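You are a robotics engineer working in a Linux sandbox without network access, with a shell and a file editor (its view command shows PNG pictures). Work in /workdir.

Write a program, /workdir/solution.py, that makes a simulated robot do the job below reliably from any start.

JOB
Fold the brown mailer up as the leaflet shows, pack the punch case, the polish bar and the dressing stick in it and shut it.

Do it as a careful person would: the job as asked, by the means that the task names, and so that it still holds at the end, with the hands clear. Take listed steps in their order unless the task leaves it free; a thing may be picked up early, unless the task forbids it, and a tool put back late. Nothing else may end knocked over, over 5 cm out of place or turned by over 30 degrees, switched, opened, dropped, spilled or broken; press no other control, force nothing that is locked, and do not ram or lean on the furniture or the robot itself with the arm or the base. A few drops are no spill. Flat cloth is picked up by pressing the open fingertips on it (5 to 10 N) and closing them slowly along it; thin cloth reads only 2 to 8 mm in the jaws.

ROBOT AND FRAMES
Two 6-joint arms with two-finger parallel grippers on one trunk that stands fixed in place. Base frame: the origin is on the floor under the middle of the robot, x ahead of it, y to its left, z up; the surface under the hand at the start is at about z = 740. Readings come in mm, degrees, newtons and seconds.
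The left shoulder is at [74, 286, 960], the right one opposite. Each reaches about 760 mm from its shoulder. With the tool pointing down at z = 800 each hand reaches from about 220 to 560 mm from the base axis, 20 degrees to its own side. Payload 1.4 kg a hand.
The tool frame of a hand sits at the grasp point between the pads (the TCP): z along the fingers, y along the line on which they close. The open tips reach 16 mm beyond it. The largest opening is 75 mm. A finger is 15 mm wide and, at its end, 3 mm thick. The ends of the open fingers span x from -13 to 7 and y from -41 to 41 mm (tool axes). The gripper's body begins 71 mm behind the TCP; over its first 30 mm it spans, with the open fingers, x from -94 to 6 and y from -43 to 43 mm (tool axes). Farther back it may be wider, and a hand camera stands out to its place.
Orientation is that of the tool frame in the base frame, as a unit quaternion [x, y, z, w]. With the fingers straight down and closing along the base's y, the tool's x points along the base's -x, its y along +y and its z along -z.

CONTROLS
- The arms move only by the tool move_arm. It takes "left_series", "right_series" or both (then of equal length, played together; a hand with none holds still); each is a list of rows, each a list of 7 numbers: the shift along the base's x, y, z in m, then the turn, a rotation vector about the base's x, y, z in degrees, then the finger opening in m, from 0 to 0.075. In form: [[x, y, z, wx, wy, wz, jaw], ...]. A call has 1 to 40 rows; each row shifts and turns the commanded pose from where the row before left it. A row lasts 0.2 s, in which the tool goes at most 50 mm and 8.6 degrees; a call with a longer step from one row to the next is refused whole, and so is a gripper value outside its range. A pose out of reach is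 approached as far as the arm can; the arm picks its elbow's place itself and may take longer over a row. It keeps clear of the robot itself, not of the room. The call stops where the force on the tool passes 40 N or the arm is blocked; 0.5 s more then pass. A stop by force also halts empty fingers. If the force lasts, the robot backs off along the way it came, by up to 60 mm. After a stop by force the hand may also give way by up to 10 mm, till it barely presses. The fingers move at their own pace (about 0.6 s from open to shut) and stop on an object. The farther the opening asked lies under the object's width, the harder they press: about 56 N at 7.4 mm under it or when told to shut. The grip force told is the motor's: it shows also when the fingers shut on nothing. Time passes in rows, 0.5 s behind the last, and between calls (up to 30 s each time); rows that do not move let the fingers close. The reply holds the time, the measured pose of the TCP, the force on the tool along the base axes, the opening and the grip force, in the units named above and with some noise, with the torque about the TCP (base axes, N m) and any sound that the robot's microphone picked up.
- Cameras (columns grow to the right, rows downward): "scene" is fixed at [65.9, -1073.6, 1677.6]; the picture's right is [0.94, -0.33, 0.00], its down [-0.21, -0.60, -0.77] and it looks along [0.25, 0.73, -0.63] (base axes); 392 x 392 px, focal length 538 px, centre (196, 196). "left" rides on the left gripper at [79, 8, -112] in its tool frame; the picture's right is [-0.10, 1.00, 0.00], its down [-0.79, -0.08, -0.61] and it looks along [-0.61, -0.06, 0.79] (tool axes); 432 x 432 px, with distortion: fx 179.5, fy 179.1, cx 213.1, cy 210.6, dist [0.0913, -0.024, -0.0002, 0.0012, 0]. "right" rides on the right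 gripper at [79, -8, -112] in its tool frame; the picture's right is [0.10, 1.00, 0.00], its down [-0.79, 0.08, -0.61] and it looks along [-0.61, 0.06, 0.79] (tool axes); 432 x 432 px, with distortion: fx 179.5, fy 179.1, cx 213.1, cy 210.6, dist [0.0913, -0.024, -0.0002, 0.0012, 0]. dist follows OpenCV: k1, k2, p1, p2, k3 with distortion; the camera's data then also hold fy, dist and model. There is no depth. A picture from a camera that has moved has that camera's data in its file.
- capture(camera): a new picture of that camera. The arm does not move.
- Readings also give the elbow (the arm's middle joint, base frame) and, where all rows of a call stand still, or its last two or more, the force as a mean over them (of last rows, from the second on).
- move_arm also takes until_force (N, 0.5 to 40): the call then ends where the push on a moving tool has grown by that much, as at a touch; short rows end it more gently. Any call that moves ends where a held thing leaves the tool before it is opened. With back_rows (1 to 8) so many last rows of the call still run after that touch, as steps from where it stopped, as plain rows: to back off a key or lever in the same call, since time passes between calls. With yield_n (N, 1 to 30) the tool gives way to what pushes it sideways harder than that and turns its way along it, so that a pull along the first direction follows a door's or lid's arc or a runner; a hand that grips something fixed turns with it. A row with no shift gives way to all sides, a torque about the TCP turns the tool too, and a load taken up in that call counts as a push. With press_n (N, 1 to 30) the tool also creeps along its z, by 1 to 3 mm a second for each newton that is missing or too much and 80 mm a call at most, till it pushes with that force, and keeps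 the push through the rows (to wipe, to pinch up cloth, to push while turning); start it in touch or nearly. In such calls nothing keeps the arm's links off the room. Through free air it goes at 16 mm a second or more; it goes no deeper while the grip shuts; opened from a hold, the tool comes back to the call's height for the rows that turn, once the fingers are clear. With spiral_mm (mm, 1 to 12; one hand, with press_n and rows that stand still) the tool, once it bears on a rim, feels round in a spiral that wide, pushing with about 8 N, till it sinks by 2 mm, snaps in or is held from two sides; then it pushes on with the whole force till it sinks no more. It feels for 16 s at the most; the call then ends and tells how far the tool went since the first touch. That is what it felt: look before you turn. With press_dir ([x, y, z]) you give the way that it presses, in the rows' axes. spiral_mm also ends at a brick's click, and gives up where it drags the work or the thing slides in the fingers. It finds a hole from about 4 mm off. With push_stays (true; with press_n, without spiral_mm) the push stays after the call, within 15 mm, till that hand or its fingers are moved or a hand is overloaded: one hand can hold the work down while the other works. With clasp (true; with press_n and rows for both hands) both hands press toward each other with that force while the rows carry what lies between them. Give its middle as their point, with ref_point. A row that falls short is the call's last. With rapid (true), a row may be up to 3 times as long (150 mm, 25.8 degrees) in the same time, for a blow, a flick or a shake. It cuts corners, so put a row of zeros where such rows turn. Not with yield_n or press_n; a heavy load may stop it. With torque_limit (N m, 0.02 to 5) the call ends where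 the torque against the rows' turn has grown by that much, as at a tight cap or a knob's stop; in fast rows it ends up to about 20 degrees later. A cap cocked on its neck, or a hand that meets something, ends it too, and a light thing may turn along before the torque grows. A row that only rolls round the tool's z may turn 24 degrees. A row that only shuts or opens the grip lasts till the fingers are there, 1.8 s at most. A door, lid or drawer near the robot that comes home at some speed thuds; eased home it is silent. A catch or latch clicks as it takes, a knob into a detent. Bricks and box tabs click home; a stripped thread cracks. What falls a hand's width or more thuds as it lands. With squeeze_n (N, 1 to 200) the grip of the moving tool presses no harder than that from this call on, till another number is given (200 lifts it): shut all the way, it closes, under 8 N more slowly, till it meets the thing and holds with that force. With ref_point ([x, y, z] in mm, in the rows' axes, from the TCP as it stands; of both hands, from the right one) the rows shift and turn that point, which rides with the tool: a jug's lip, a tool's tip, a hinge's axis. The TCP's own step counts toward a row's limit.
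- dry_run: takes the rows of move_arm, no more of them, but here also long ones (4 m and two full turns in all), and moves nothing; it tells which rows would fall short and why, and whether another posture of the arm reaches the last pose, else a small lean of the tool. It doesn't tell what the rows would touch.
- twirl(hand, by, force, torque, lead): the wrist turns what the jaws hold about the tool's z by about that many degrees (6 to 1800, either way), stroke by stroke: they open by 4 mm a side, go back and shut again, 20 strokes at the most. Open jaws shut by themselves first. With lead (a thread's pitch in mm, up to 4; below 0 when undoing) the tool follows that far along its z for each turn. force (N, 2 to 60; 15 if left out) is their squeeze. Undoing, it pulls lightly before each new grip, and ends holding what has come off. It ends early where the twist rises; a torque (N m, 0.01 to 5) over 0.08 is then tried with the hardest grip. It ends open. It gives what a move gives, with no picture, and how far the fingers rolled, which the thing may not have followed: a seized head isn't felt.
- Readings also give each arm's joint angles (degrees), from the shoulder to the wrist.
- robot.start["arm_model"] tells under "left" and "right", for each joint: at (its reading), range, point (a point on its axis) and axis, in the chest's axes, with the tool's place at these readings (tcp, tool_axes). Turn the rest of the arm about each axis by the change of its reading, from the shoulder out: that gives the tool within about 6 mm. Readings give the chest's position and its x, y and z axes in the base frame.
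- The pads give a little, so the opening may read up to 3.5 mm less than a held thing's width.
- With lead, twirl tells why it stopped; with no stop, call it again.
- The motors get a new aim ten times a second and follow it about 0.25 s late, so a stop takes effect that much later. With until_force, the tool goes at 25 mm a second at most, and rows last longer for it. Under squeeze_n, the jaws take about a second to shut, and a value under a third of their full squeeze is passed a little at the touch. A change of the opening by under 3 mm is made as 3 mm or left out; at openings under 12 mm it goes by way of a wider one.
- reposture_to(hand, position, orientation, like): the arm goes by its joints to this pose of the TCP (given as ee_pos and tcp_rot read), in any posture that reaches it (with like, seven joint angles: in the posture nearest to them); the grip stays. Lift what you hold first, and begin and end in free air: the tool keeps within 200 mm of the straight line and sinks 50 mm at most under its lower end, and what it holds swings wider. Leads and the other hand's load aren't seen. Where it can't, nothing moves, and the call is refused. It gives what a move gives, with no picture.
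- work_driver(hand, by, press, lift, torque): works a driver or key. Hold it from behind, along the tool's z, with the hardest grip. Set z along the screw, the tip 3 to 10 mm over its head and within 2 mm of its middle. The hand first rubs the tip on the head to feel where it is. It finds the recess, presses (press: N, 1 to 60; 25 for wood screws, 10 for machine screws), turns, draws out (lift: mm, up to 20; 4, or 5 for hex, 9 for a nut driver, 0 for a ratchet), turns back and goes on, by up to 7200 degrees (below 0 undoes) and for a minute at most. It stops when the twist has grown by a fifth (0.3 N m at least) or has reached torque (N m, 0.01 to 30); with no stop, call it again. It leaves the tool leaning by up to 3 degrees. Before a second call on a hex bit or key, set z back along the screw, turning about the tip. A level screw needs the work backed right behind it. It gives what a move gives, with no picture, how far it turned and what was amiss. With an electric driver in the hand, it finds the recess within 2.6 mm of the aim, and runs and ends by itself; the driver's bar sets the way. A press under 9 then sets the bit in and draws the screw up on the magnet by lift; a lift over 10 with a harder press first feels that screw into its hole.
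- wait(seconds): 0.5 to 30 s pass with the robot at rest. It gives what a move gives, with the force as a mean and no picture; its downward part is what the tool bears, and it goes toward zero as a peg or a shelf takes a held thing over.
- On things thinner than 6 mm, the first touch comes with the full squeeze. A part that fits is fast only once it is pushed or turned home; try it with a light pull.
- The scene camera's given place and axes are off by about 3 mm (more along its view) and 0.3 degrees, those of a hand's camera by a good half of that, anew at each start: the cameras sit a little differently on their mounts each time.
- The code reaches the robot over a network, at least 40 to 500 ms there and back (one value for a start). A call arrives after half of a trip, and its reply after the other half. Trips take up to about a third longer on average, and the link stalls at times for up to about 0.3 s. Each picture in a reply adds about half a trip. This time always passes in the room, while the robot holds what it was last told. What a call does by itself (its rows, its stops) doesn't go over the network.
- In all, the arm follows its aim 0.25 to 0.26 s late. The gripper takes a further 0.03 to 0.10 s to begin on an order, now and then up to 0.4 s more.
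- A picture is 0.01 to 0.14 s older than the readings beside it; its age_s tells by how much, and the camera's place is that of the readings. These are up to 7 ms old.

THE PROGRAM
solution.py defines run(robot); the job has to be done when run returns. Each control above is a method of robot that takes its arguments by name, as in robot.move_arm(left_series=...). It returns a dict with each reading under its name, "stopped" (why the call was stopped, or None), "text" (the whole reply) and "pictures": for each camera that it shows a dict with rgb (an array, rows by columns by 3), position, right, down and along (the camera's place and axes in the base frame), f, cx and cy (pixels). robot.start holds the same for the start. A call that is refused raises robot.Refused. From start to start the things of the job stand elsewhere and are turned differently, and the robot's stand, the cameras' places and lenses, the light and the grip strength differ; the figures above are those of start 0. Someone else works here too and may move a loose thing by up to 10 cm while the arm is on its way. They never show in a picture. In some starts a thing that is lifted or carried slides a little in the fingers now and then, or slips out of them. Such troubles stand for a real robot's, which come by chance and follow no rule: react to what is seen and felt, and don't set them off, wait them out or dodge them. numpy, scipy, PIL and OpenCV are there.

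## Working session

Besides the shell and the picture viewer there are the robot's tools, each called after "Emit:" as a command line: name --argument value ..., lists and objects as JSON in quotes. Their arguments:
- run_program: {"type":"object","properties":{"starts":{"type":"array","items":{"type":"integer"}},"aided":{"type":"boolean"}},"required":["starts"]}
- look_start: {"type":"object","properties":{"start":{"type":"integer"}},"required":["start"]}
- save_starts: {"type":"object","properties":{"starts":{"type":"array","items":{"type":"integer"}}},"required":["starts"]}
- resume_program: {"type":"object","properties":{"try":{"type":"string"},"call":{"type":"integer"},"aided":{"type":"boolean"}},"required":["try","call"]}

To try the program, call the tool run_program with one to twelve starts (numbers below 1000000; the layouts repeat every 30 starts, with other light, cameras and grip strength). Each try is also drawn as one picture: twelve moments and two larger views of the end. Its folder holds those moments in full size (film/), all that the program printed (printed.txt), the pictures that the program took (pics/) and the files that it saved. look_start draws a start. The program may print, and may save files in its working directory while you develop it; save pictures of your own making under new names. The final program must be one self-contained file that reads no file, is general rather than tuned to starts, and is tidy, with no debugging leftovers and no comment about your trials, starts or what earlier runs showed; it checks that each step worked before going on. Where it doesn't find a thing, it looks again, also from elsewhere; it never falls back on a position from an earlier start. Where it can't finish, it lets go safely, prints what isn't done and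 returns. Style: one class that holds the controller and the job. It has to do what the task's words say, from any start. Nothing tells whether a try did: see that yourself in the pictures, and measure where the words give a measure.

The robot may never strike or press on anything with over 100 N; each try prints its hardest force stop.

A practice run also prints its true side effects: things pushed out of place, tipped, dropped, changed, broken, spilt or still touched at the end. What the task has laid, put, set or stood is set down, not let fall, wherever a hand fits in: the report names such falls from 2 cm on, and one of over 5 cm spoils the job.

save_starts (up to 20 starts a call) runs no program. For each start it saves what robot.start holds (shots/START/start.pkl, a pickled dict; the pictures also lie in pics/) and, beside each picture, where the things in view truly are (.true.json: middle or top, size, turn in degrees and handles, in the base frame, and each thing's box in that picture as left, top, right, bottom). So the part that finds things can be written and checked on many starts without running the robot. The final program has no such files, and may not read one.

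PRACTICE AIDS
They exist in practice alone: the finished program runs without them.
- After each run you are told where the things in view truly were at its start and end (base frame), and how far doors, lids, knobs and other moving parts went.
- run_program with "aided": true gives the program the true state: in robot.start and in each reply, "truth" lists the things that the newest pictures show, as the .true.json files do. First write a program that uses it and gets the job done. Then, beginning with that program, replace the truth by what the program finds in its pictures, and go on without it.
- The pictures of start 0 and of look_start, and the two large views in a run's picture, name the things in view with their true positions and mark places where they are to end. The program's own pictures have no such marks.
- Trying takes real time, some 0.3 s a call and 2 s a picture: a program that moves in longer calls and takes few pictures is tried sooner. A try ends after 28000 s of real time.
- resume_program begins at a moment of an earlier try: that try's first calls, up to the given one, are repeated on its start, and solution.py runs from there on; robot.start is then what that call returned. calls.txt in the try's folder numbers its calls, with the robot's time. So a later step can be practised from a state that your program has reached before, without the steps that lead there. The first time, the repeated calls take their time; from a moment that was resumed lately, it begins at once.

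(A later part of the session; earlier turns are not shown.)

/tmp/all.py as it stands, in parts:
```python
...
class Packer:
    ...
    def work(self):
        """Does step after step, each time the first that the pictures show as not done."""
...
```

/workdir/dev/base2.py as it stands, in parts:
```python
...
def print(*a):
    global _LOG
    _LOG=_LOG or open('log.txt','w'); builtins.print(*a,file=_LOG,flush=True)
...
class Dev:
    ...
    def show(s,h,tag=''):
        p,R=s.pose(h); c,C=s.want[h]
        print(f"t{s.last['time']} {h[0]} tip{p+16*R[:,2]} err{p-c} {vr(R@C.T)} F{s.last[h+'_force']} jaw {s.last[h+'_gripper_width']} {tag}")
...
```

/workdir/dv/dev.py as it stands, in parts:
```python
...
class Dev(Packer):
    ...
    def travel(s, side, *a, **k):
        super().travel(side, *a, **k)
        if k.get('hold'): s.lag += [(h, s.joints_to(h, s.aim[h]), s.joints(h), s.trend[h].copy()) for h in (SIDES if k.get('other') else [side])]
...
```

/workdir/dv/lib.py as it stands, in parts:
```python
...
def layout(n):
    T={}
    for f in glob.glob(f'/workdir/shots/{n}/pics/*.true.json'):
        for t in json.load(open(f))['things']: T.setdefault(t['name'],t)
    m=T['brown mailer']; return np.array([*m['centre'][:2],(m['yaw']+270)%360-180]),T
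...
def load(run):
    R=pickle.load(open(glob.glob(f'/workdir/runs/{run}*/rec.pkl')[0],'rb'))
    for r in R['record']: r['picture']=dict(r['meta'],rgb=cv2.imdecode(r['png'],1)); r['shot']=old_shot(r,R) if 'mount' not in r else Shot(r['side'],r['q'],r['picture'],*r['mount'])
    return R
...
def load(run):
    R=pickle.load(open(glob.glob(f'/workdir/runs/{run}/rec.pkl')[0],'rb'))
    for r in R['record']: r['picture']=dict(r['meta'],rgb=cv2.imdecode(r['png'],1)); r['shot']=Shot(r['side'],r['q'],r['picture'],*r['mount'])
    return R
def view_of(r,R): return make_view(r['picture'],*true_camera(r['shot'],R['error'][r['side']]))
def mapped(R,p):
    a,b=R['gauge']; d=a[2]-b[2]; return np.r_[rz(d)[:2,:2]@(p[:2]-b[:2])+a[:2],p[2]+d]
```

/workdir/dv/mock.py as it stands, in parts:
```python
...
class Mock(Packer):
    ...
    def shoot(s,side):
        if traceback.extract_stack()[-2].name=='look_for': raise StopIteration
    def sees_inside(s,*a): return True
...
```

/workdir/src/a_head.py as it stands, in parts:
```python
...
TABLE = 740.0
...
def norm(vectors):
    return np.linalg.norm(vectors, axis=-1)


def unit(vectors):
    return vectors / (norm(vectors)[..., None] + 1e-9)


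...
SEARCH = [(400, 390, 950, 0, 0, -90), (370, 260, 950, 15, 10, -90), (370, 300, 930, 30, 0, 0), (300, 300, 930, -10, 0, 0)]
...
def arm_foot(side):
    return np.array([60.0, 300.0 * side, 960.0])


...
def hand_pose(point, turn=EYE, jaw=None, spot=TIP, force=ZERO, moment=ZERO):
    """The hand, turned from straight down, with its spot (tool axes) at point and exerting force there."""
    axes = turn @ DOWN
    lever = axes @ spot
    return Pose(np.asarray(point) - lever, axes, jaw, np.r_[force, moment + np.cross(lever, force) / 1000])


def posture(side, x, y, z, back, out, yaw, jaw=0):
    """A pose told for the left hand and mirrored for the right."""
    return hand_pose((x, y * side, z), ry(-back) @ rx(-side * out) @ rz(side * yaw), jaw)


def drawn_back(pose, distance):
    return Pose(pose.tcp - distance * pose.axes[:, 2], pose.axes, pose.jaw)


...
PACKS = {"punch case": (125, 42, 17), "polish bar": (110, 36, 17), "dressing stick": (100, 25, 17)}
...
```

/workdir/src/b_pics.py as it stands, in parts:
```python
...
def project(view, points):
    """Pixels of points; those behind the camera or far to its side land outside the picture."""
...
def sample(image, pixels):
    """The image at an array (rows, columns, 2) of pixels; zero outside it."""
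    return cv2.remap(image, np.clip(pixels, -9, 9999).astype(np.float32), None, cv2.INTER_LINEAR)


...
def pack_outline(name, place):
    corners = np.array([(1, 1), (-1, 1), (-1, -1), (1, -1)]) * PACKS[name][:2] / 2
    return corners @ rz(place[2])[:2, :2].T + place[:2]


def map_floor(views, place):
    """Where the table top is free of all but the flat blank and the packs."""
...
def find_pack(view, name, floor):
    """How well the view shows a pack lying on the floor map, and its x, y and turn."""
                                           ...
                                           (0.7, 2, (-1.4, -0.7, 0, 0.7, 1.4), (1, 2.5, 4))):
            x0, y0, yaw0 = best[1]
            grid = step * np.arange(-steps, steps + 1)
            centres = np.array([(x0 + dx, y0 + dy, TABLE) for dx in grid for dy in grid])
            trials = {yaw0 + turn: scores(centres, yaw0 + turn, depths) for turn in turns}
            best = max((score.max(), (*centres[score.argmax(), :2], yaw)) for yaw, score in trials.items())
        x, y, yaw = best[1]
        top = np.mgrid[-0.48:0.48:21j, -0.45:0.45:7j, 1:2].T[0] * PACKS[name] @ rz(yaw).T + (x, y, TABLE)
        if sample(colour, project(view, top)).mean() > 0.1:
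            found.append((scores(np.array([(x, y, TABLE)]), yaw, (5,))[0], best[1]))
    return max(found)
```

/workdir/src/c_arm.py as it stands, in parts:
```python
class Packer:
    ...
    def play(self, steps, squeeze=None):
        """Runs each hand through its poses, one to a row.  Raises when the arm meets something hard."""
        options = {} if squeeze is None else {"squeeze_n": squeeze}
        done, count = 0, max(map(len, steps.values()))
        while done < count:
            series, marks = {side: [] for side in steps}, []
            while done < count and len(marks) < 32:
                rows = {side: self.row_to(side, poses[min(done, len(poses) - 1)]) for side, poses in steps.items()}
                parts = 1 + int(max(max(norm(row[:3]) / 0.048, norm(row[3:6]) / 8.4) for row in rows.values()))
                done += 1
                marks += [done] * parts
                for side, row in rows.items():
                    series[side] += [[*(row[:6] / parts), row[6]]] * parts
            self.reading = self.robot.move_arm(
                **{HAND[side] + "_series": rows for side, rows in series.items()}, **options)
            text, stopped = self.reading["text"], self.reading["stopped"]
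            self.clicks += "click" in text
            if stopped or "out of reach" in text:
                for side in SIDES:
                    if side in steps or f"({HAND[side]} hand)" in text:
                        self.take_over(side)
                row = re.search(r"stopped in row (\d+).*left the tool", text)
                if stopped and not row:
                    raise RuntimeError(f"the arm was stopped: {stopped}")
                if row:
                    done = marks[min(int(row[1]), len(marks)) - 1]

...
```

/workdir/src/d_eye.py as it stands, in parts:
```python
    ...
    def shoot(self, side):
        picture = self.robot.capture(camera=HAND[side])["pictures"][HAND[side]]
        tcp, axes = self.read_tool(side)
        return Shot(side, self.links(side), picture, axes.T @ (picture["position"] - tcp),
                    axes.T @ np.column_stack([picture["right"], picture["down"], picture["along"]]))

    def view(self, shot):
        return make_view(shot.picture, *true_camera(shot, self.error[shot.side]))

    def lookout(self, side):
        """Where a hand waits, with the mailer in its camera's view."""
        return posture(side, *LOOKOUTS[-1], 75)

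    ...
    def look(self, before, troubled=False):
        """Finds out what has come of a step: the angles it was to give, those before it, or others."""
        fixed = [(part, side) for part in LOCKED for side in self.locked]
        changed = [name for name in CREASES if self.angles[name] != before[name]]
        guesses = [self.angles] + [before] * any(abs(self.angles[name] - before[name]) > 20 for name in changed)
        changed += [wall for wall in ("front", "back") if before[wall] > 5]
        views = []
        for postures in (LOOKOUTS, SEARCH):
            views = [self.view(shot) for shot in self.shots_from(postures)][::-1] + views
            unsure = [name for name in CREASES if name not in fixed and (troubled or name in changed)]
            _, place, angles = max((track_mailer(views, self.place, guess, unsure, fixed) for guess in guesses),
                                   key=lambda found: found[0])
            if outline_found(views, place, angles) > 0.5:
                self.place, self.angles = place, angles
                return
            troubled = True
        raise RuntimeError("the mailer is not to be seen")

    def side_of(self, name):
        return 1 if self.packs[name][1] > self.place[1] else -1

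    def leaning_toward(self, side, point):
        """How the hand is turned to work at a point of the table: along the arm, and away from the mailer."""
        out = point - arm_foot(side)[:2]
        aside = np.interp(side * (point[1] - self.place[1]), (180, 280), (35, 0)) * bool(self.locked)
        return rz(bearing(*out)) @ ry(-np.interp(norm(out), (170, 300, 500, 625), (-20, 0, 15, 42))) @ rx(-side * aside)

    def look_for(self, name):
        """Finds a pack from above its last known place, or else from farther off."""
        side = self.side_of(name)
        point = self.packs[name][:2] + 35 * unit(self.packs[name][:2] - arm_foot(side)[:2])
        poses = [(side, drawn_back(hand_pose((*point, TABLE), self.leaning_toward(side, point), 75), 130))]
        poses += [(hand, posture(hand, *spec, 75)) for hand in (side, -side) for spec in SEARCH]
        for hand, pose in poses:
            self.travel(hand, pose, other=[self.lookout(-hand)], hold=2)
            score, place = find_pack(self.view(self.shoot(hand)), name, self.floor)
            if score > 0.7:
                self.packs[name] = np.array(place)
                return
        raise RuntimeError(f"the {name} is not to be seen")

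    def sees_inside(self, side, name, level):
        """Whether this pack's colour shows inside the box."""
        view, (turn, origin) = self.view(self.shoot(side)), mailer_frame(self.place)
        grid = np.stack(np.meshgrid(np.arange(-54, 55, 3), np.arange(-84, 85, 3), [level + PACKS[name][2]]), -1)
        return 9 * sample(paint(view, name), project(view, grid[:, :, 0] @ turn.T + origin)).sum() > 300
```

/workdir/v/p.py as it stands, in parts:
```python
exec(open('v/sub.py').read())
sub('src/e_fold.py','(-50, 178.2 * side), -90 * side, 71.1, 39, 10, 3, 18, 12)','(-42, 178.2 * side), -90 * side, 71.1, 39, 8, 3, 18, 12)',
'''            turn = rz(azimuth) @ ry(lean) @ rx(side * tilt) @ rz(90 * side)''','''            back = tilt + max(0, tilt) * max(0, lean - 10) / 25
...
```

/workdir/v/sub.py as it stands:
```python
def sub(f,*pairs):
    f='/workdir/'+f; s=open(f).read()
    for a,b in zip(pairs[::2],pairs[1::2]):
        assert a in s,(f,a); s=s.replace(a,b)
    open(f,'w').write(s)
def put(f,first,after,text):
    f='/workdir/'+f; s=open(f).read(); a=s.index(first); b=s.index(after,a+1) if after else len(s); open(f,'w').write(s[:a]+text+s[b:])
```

```bash
cd /workdir && sed -i 's/outline_found(views, place, angles) > 0.5/outline_found(views, place, angles) > 0.45/' src/d_eye.py && cat > v/t3.py <<'E'
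exec(open('/workdir/dv/lib.py').read())
for run in sys.argv[1:]:
    R=load(run); recs=R['record'][:26]; views=[view_of(r,R) for r in recs]; floor=map_floor(views,R['gauge'][0]); out=[]
    for name in PACKS:
        T=recs[-1]['truth'][2][name]; T=mapped(R,T[[0,1,3]]); F=sorted((find_pack(v,name,floor) for v in views),reverse=True)
        good=[f[0] for f in F if norm(np.array(f[1][:2])-T[:2])<12]; bad=[f[0] for f in F if norm(np.array(f[1][:2])-T[:2])>25]
        out.append(f"{name[:5]} {np.round(good[:3],2).tolist()} bad {max(bad,default=0):.2f}")
    close=[]
    for r in R['record'][26:]:
        if 'look_for' in r['where']:
            v=view_of(r,R); best=None
            for name in PACKS:
                if name in r['truth'][2]:
                    T=mapped(R,r['truth'][2][name][[0,1,3]]); s,p=find_pack(v,name,floor); d=norm(np.array(p[:2])-T[:2])
                    if s>0.3: close.append(f"{name[1]}{s:.2f}/{d:.0f}")
    print(run,*out,'\n    ',*close[:22])
E
export OMP_NUM_THREADS=1; python3 v/t3.py 089_start9 089_start16 089_start4 > v/o1.txt 2>&1 & python3 v/t3.py 089_start1 089_start13 089_start23 > v/o2.txt 2>&1; wait; cat v/o1.txt v/o2.txt
```

```text
089_start9 punch [0.9900000095367432, 0.7099999785423279, 0.6700000166893005] bad 0.62 polis [1.0, 0.9900000095367432, 0.800000011920929] bad 0.77 dress [1.0, 1.0, 1.0] bad 0.00 
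     u0.50/8 u0.50/834 o0.41/5 r1.00/1 u0.39/14 o0.97/4 r1.00/3 u0.46/822 o0.86/7 r0.50/5 u0.49/834 o0.66/8 r1.00/3 u0.70/4 u0.48/5 o0.50/8 u0.60/5 o0.39/34 u0.45/6 o0.76/4
089_start16 punch [0.9800000190734863, 0.6700000166893005, 0.5899999737739563] bad 0.69 polis [1.0, 0.9399999976158142, 0.8700000047683716] bad 0.46 dress [1.0, 1.0, 0.9399999976158142] bad 0.00 
     u0.45/5 u0.62/766 o1.00/3 r0.83/1 u0.34/21 o0.72/4 r1.00/1 u0.48/822 o0.94/6 r0.99/2 u0.49/836 o0.35/28 r1.00/1 u0.84/1 u0.74/5 u0.61/10 o0.32/34
089_start4 punch [0.9599999785423279, 0.550000011920929, 0.5199999809265137] bad 0.62 polis [1.0, 0.9900000095367432, 0.9700000286102295] bad 0.45 dress [1.0, 1.0, 0.8899999856948853] bad 0.00 
     u0.97/0 u0.57/813 o1.00/2 r0.99/2 r1.00/2 u0.48/813 o1.00/3 r1.00/1 u0.95/2 u0.59/421 o0.97/0 r0.57/2 r1.00/2
089_start1 punch [1.0, 0.5699999928474426, 0.550000011920929] bad 0.57 polis [1.0, 0.9700000286102295, 0.8600000143051147] bad 0.86 dress [1.0, 1.0, 1.0] bad 0.00 
     u1.00/1 u0.57/825 o1.00/3 r0.89/4 u0.48/826 r1.00/5 u1.00/1 u0.36/828 r1.00/5 u0.50/861 o0.94/3 r0.98/6 u0.50/860 o0.95/4 r0.97/6 u0.47/797 o0.94/4 r0.98/6
089_start13 punch [0.800000011920929, 0.7400000095367432, 0.699999988079071] bad 0.62 polis [0.949999988079071, 0.8399999737739563, 0.8299999833106995] bad 0.50 dress [1.0, 1.0, 1.0] bad 0.00 
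     u1.00/1 o1.00/2 u0.62/763 o0.47/6 r0.99/2 u0.36/11 o0.56/5 r1.00/3 u0.45/805 o0.95/4 r1.00/3 u0.50/811 o0.51/6 r0.88/3 u0.94/1 u0.67/3 o0.70/5 u0.45/766 o0.78/4 r1.00/3 u1.00/0 o1.00/4
089_start23 punch [1.0, 0.9900000095367432, 0.6499999761581421] bad 0.62 polis [1.0, 0.9900000095367432, 0.949999988079071] bad 0.00 dress [0.9900000095367432, 0.9599999785423279, 0.9399999976158142] bad 0.00 
     u1.00/7 u0.37/7 o1.00/1 u0.50/833 o0.31/58 r0.98/3 u0.85/5 u0.36/845 o1.00/5 u0.57/811 o0.65/2 r0.96/2
```

```bash
cd /workdir && cat > v/t4.py <<'E'
exec(open('/workdir/dv/lib.py').read())
ims=[]
for run,name in (('089_start1','polish bar'),('089_start9','polish bar'),('089_start16','punch case'),('089_start13','punch case')):
    R=load(run); recs=R['record'][:26]; views=[view_of(r,R) for r in recs]; floor=map_floor(views,R['gauge'][0])
    T=mapped(R,recs[-1]['truth'][2][name][[0,1,3]]); F=sorted(((*find_pack(v,name,floor),i) for i,v in enumerate(views)),reverse=True)
    print(run,name,T.round(),[(round(float(s),2),np.round(p).astype(int).tolist()) for s,p,i in F[:7]])
    s,p,i=next(f for f in F if norm(np.array(f[1][:2])-T[:2])>25); im=views[i].picture['rgb'].copy()
    px=project(views[i],np.c_[pack_outline(name,np.array(p)),[757]*4]); cv2.polylines(im,[np.int32(px)],True,(255,255,0),1)
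    c=np.clip(px.mean(0).astype(int),70,362); ims.append(cv2.resize(im[c[1]-70:c[1]+70,c[0]-70:c[0]+70],None,fx=2.2,fy=2.2))
cv2.imwrite('v/show.png',np.hstack(ims)[...,::-1])
names={}
for n in range(30):
    for k,t in layout(n)[1].items():
        if 'mailer' not in k: names.setdefault(k,[]).append(t['centre'][:2])
for k,v in names.items(): print(k,len(v),np.min(v,0),np.max(v,0))
E
python3 v/t4.py
```

```text
089_start1 polish bar [ 278. -320.  135.] [(1.0, [275, -316, 135]), (0.97, [275, -318, 135]), (0.86, [272, -316, 135]), (0.86, [287, -224, 129]), (0.75, [286, -225, 128]), (0.75, [276, -317, 133]), (0.69, [290, -223, 130])]
089_start9 polish bar [ 552. -195.  107.] [(1.0, [548, -198, 106]), (0.99, [551, -198, 105]), (0.8, [548, -199, 103]), (0.8, [548, -198, 107]), (0.77, [536, -148, 107]), (0.75, [552, -197, 107]), (0.71, [554, -199, 111])]
089_start16 punch case [635. 311. 111.] [(0.98, [635, 309, 111]), (0.69, [462, -325, 93]), (0.67, [631, 309, 111]), (0.62, [432, -427, 2]), (0.59, [634, 304, 111]), (0.48, [432, -425, 5]), (0.48, [433, -428, 2])]
089_start13 punch case [441. 341. -48.] [(0.8, [443, 341, 133]), (0.74, [441, 338, 133]), (0.7, [439, 340, 133]), (0.62, [397, -420, 3]), (0.6, [442, 337, 135]), (0.58, [441, 339, 133]), (0.57, [428, -357, 102])]
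punch case 30 [317. 185.] [639. 441.]
polish bar 30 [ 231. -398.] [ 652. -110.]
dressing stick 30 [ 329. -473.] [ 629. -183.]
scrap tray 2 [ 395. -470.] [ 395. -470.]
new grindstone 2 [ 415. -660.] [ 415. -660.]
```

View /workdir/v/show.png

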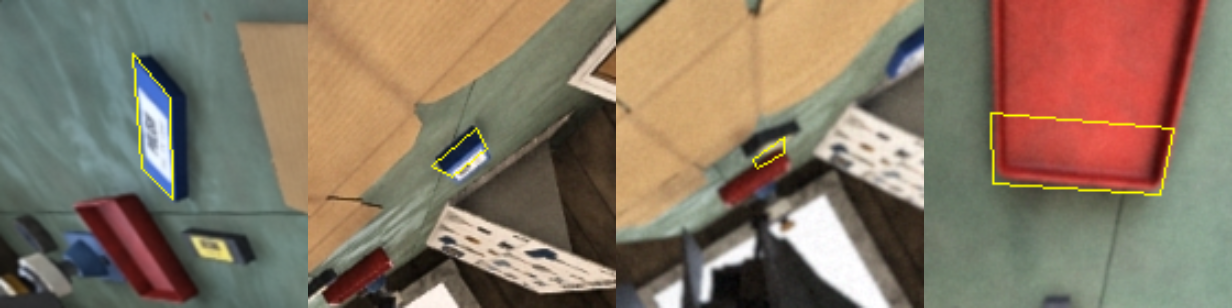

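```bash
cd /workdir && python3 - <<'E'
exec(open('v/sub.py').read())
sub('src/b_pics.py','''        if sample(colour, project(view, top)).mean() > 0.1:
''','''        if 0.1 < sample(colour, project(view, top)).mean() < 0.85:      # each pack has a label
''')
put('src/d_eye.py','    def look_for(','    def sees_inside(','''    def sees_pack(self, name, side, pose):
        self.travel(side, pose, other=[self.lookout(-side)], hold=2)
        score, place = find_pack(self.view(self.shoot(side)), name, self.floor)
        if score > 0.7:
            self.packs[name] = np.array(place)
        return score > 0.7

    def look_for(self, name):
        """Finds a pack from above its last known place.  If it is not there, first from farther off."""
        def seen_from_above():
            side, point = self.side_of(name), self.packs[name][:2]
            point = point + 35 * unit(point - arm_foot(side)[:2])
            return self.sees_pack(name, side, drawn_back(hand_pose((*point, TABLE), self.leaning_toward(side, point), 75), 130))

        if not seen_from_above():
            sides = self.side_of(name), -self.side_of(name)
            if not any(self.sees_pack(name, side, posture(side, *spec, 75)) for side in sides for spec in SEARCH):
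                raise RuntimeError(f"the {name} is not to be seen")
            seen_from_above()

''')
sub('src/e_fold.py','','')
sub('src/c_arm.py','''            self.clicks += "click" in text
''','''            self.clicks += "click" in text
''')
sub('dv/mock.py',"name=='look_for'","name=='sees_pack'")
sub('v/t3.py','np.round(good[:3],2).tolist()','[round(float(g),2) for g in good[:3]]',"'look_for' in r['where']","False")
E
export OMP_NUM_THREADS=1; python3 v/t3.py 089_start9 089_start16 089_start4 > v/o1.txt 2>&1 & python3 v/t3.py 089_start1 089_start13 089_start23 > v/o2.txt 2>&1; wait; cat v/o1.txt v/o2.txt | grep 089; python3 dv/mock.py 5 1 | tail -1 | cut -c1-100; cat > v/j.py <<'E'
def job(d):
    d.LIMIT=4; d.work()
E
./mk.sh src/*.py dv/dev.py dv/r2.py v/j.py; cat lc.sh
```

```text
089_start9 punch [0.99, 0.71, 0.67] bad 0.46 polis [1.0, 0.99, 0.8] bad 0.77 dress [1.0, 1.0, 1.0] bad 0.00 
089_start16 punch [0.98, 0.67, 0.59] bad 0.69 polis [1.0, 0.94, 0.87] bad 0.46 dress [1.0, 1.0, 0.94] bad 0.00 
089_start4 punch [0.96, 0.55, 0.52] bad 0.62 polis [1.0, 0.99, 0.97] bad 0.45 dress [1.0, 1.0, 0.89] bad 0.00 
089_start1 punch [1.0, 0.57, 0.55] bad 0.57 polis [1.0, 0.97, 0.86] bad 0.86 dress [1.0, 1.0, 1.0] bad 0.00 
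089_start13 punch [0.8, 0.74, 0.7] bad 0.62 polis [0.95, 0.84, 0.83] bad 0.50 dress [1.0, 1.0, 1.0] bad 0.00 
089_start23 punch [1.0, 0.99, 0.65] bad 0.59 polis [1.0, 0.99, 0.95] bad 0.00 dress [0.99, 0.96, 0.94] bad 0.00 
{'slide the punch case': 3, 'take the blank to where I crease the front wall': 1, 'crease the front 
#!/bin/bash
# lc.sh RUN [first_call last_call]: compact log
cd /workdir; f=$(ls -d runs/${1}/ | tail -1); python3 - "$f" "${2:-0}" "${3:-99999}" "${4:-1}" <<'PY'
import sys,re
f,a,b,det=sys.argv[1],int(sys.argv[2]),int(sys.argv[3]),int(sys.argv[4]); n=0; out=[]
for l in open(f+'log.txt'):
    m=re.match(r'\s*(>|==|!!) (\d+)',l)
    if m: n=int(m[2])
    if not a<=n<=b: continue
    l=re.sub(r'\s+',' ',l.strip()).replace('[ ','[')
    if l.startswith('>'):
        if det: out.append(l[2:]+'|')
    elif l.startswith('=='): out.append('\n'+l+': ')
    else: out.append(l[:150]+'|')
print(''.join(out))
PY
```

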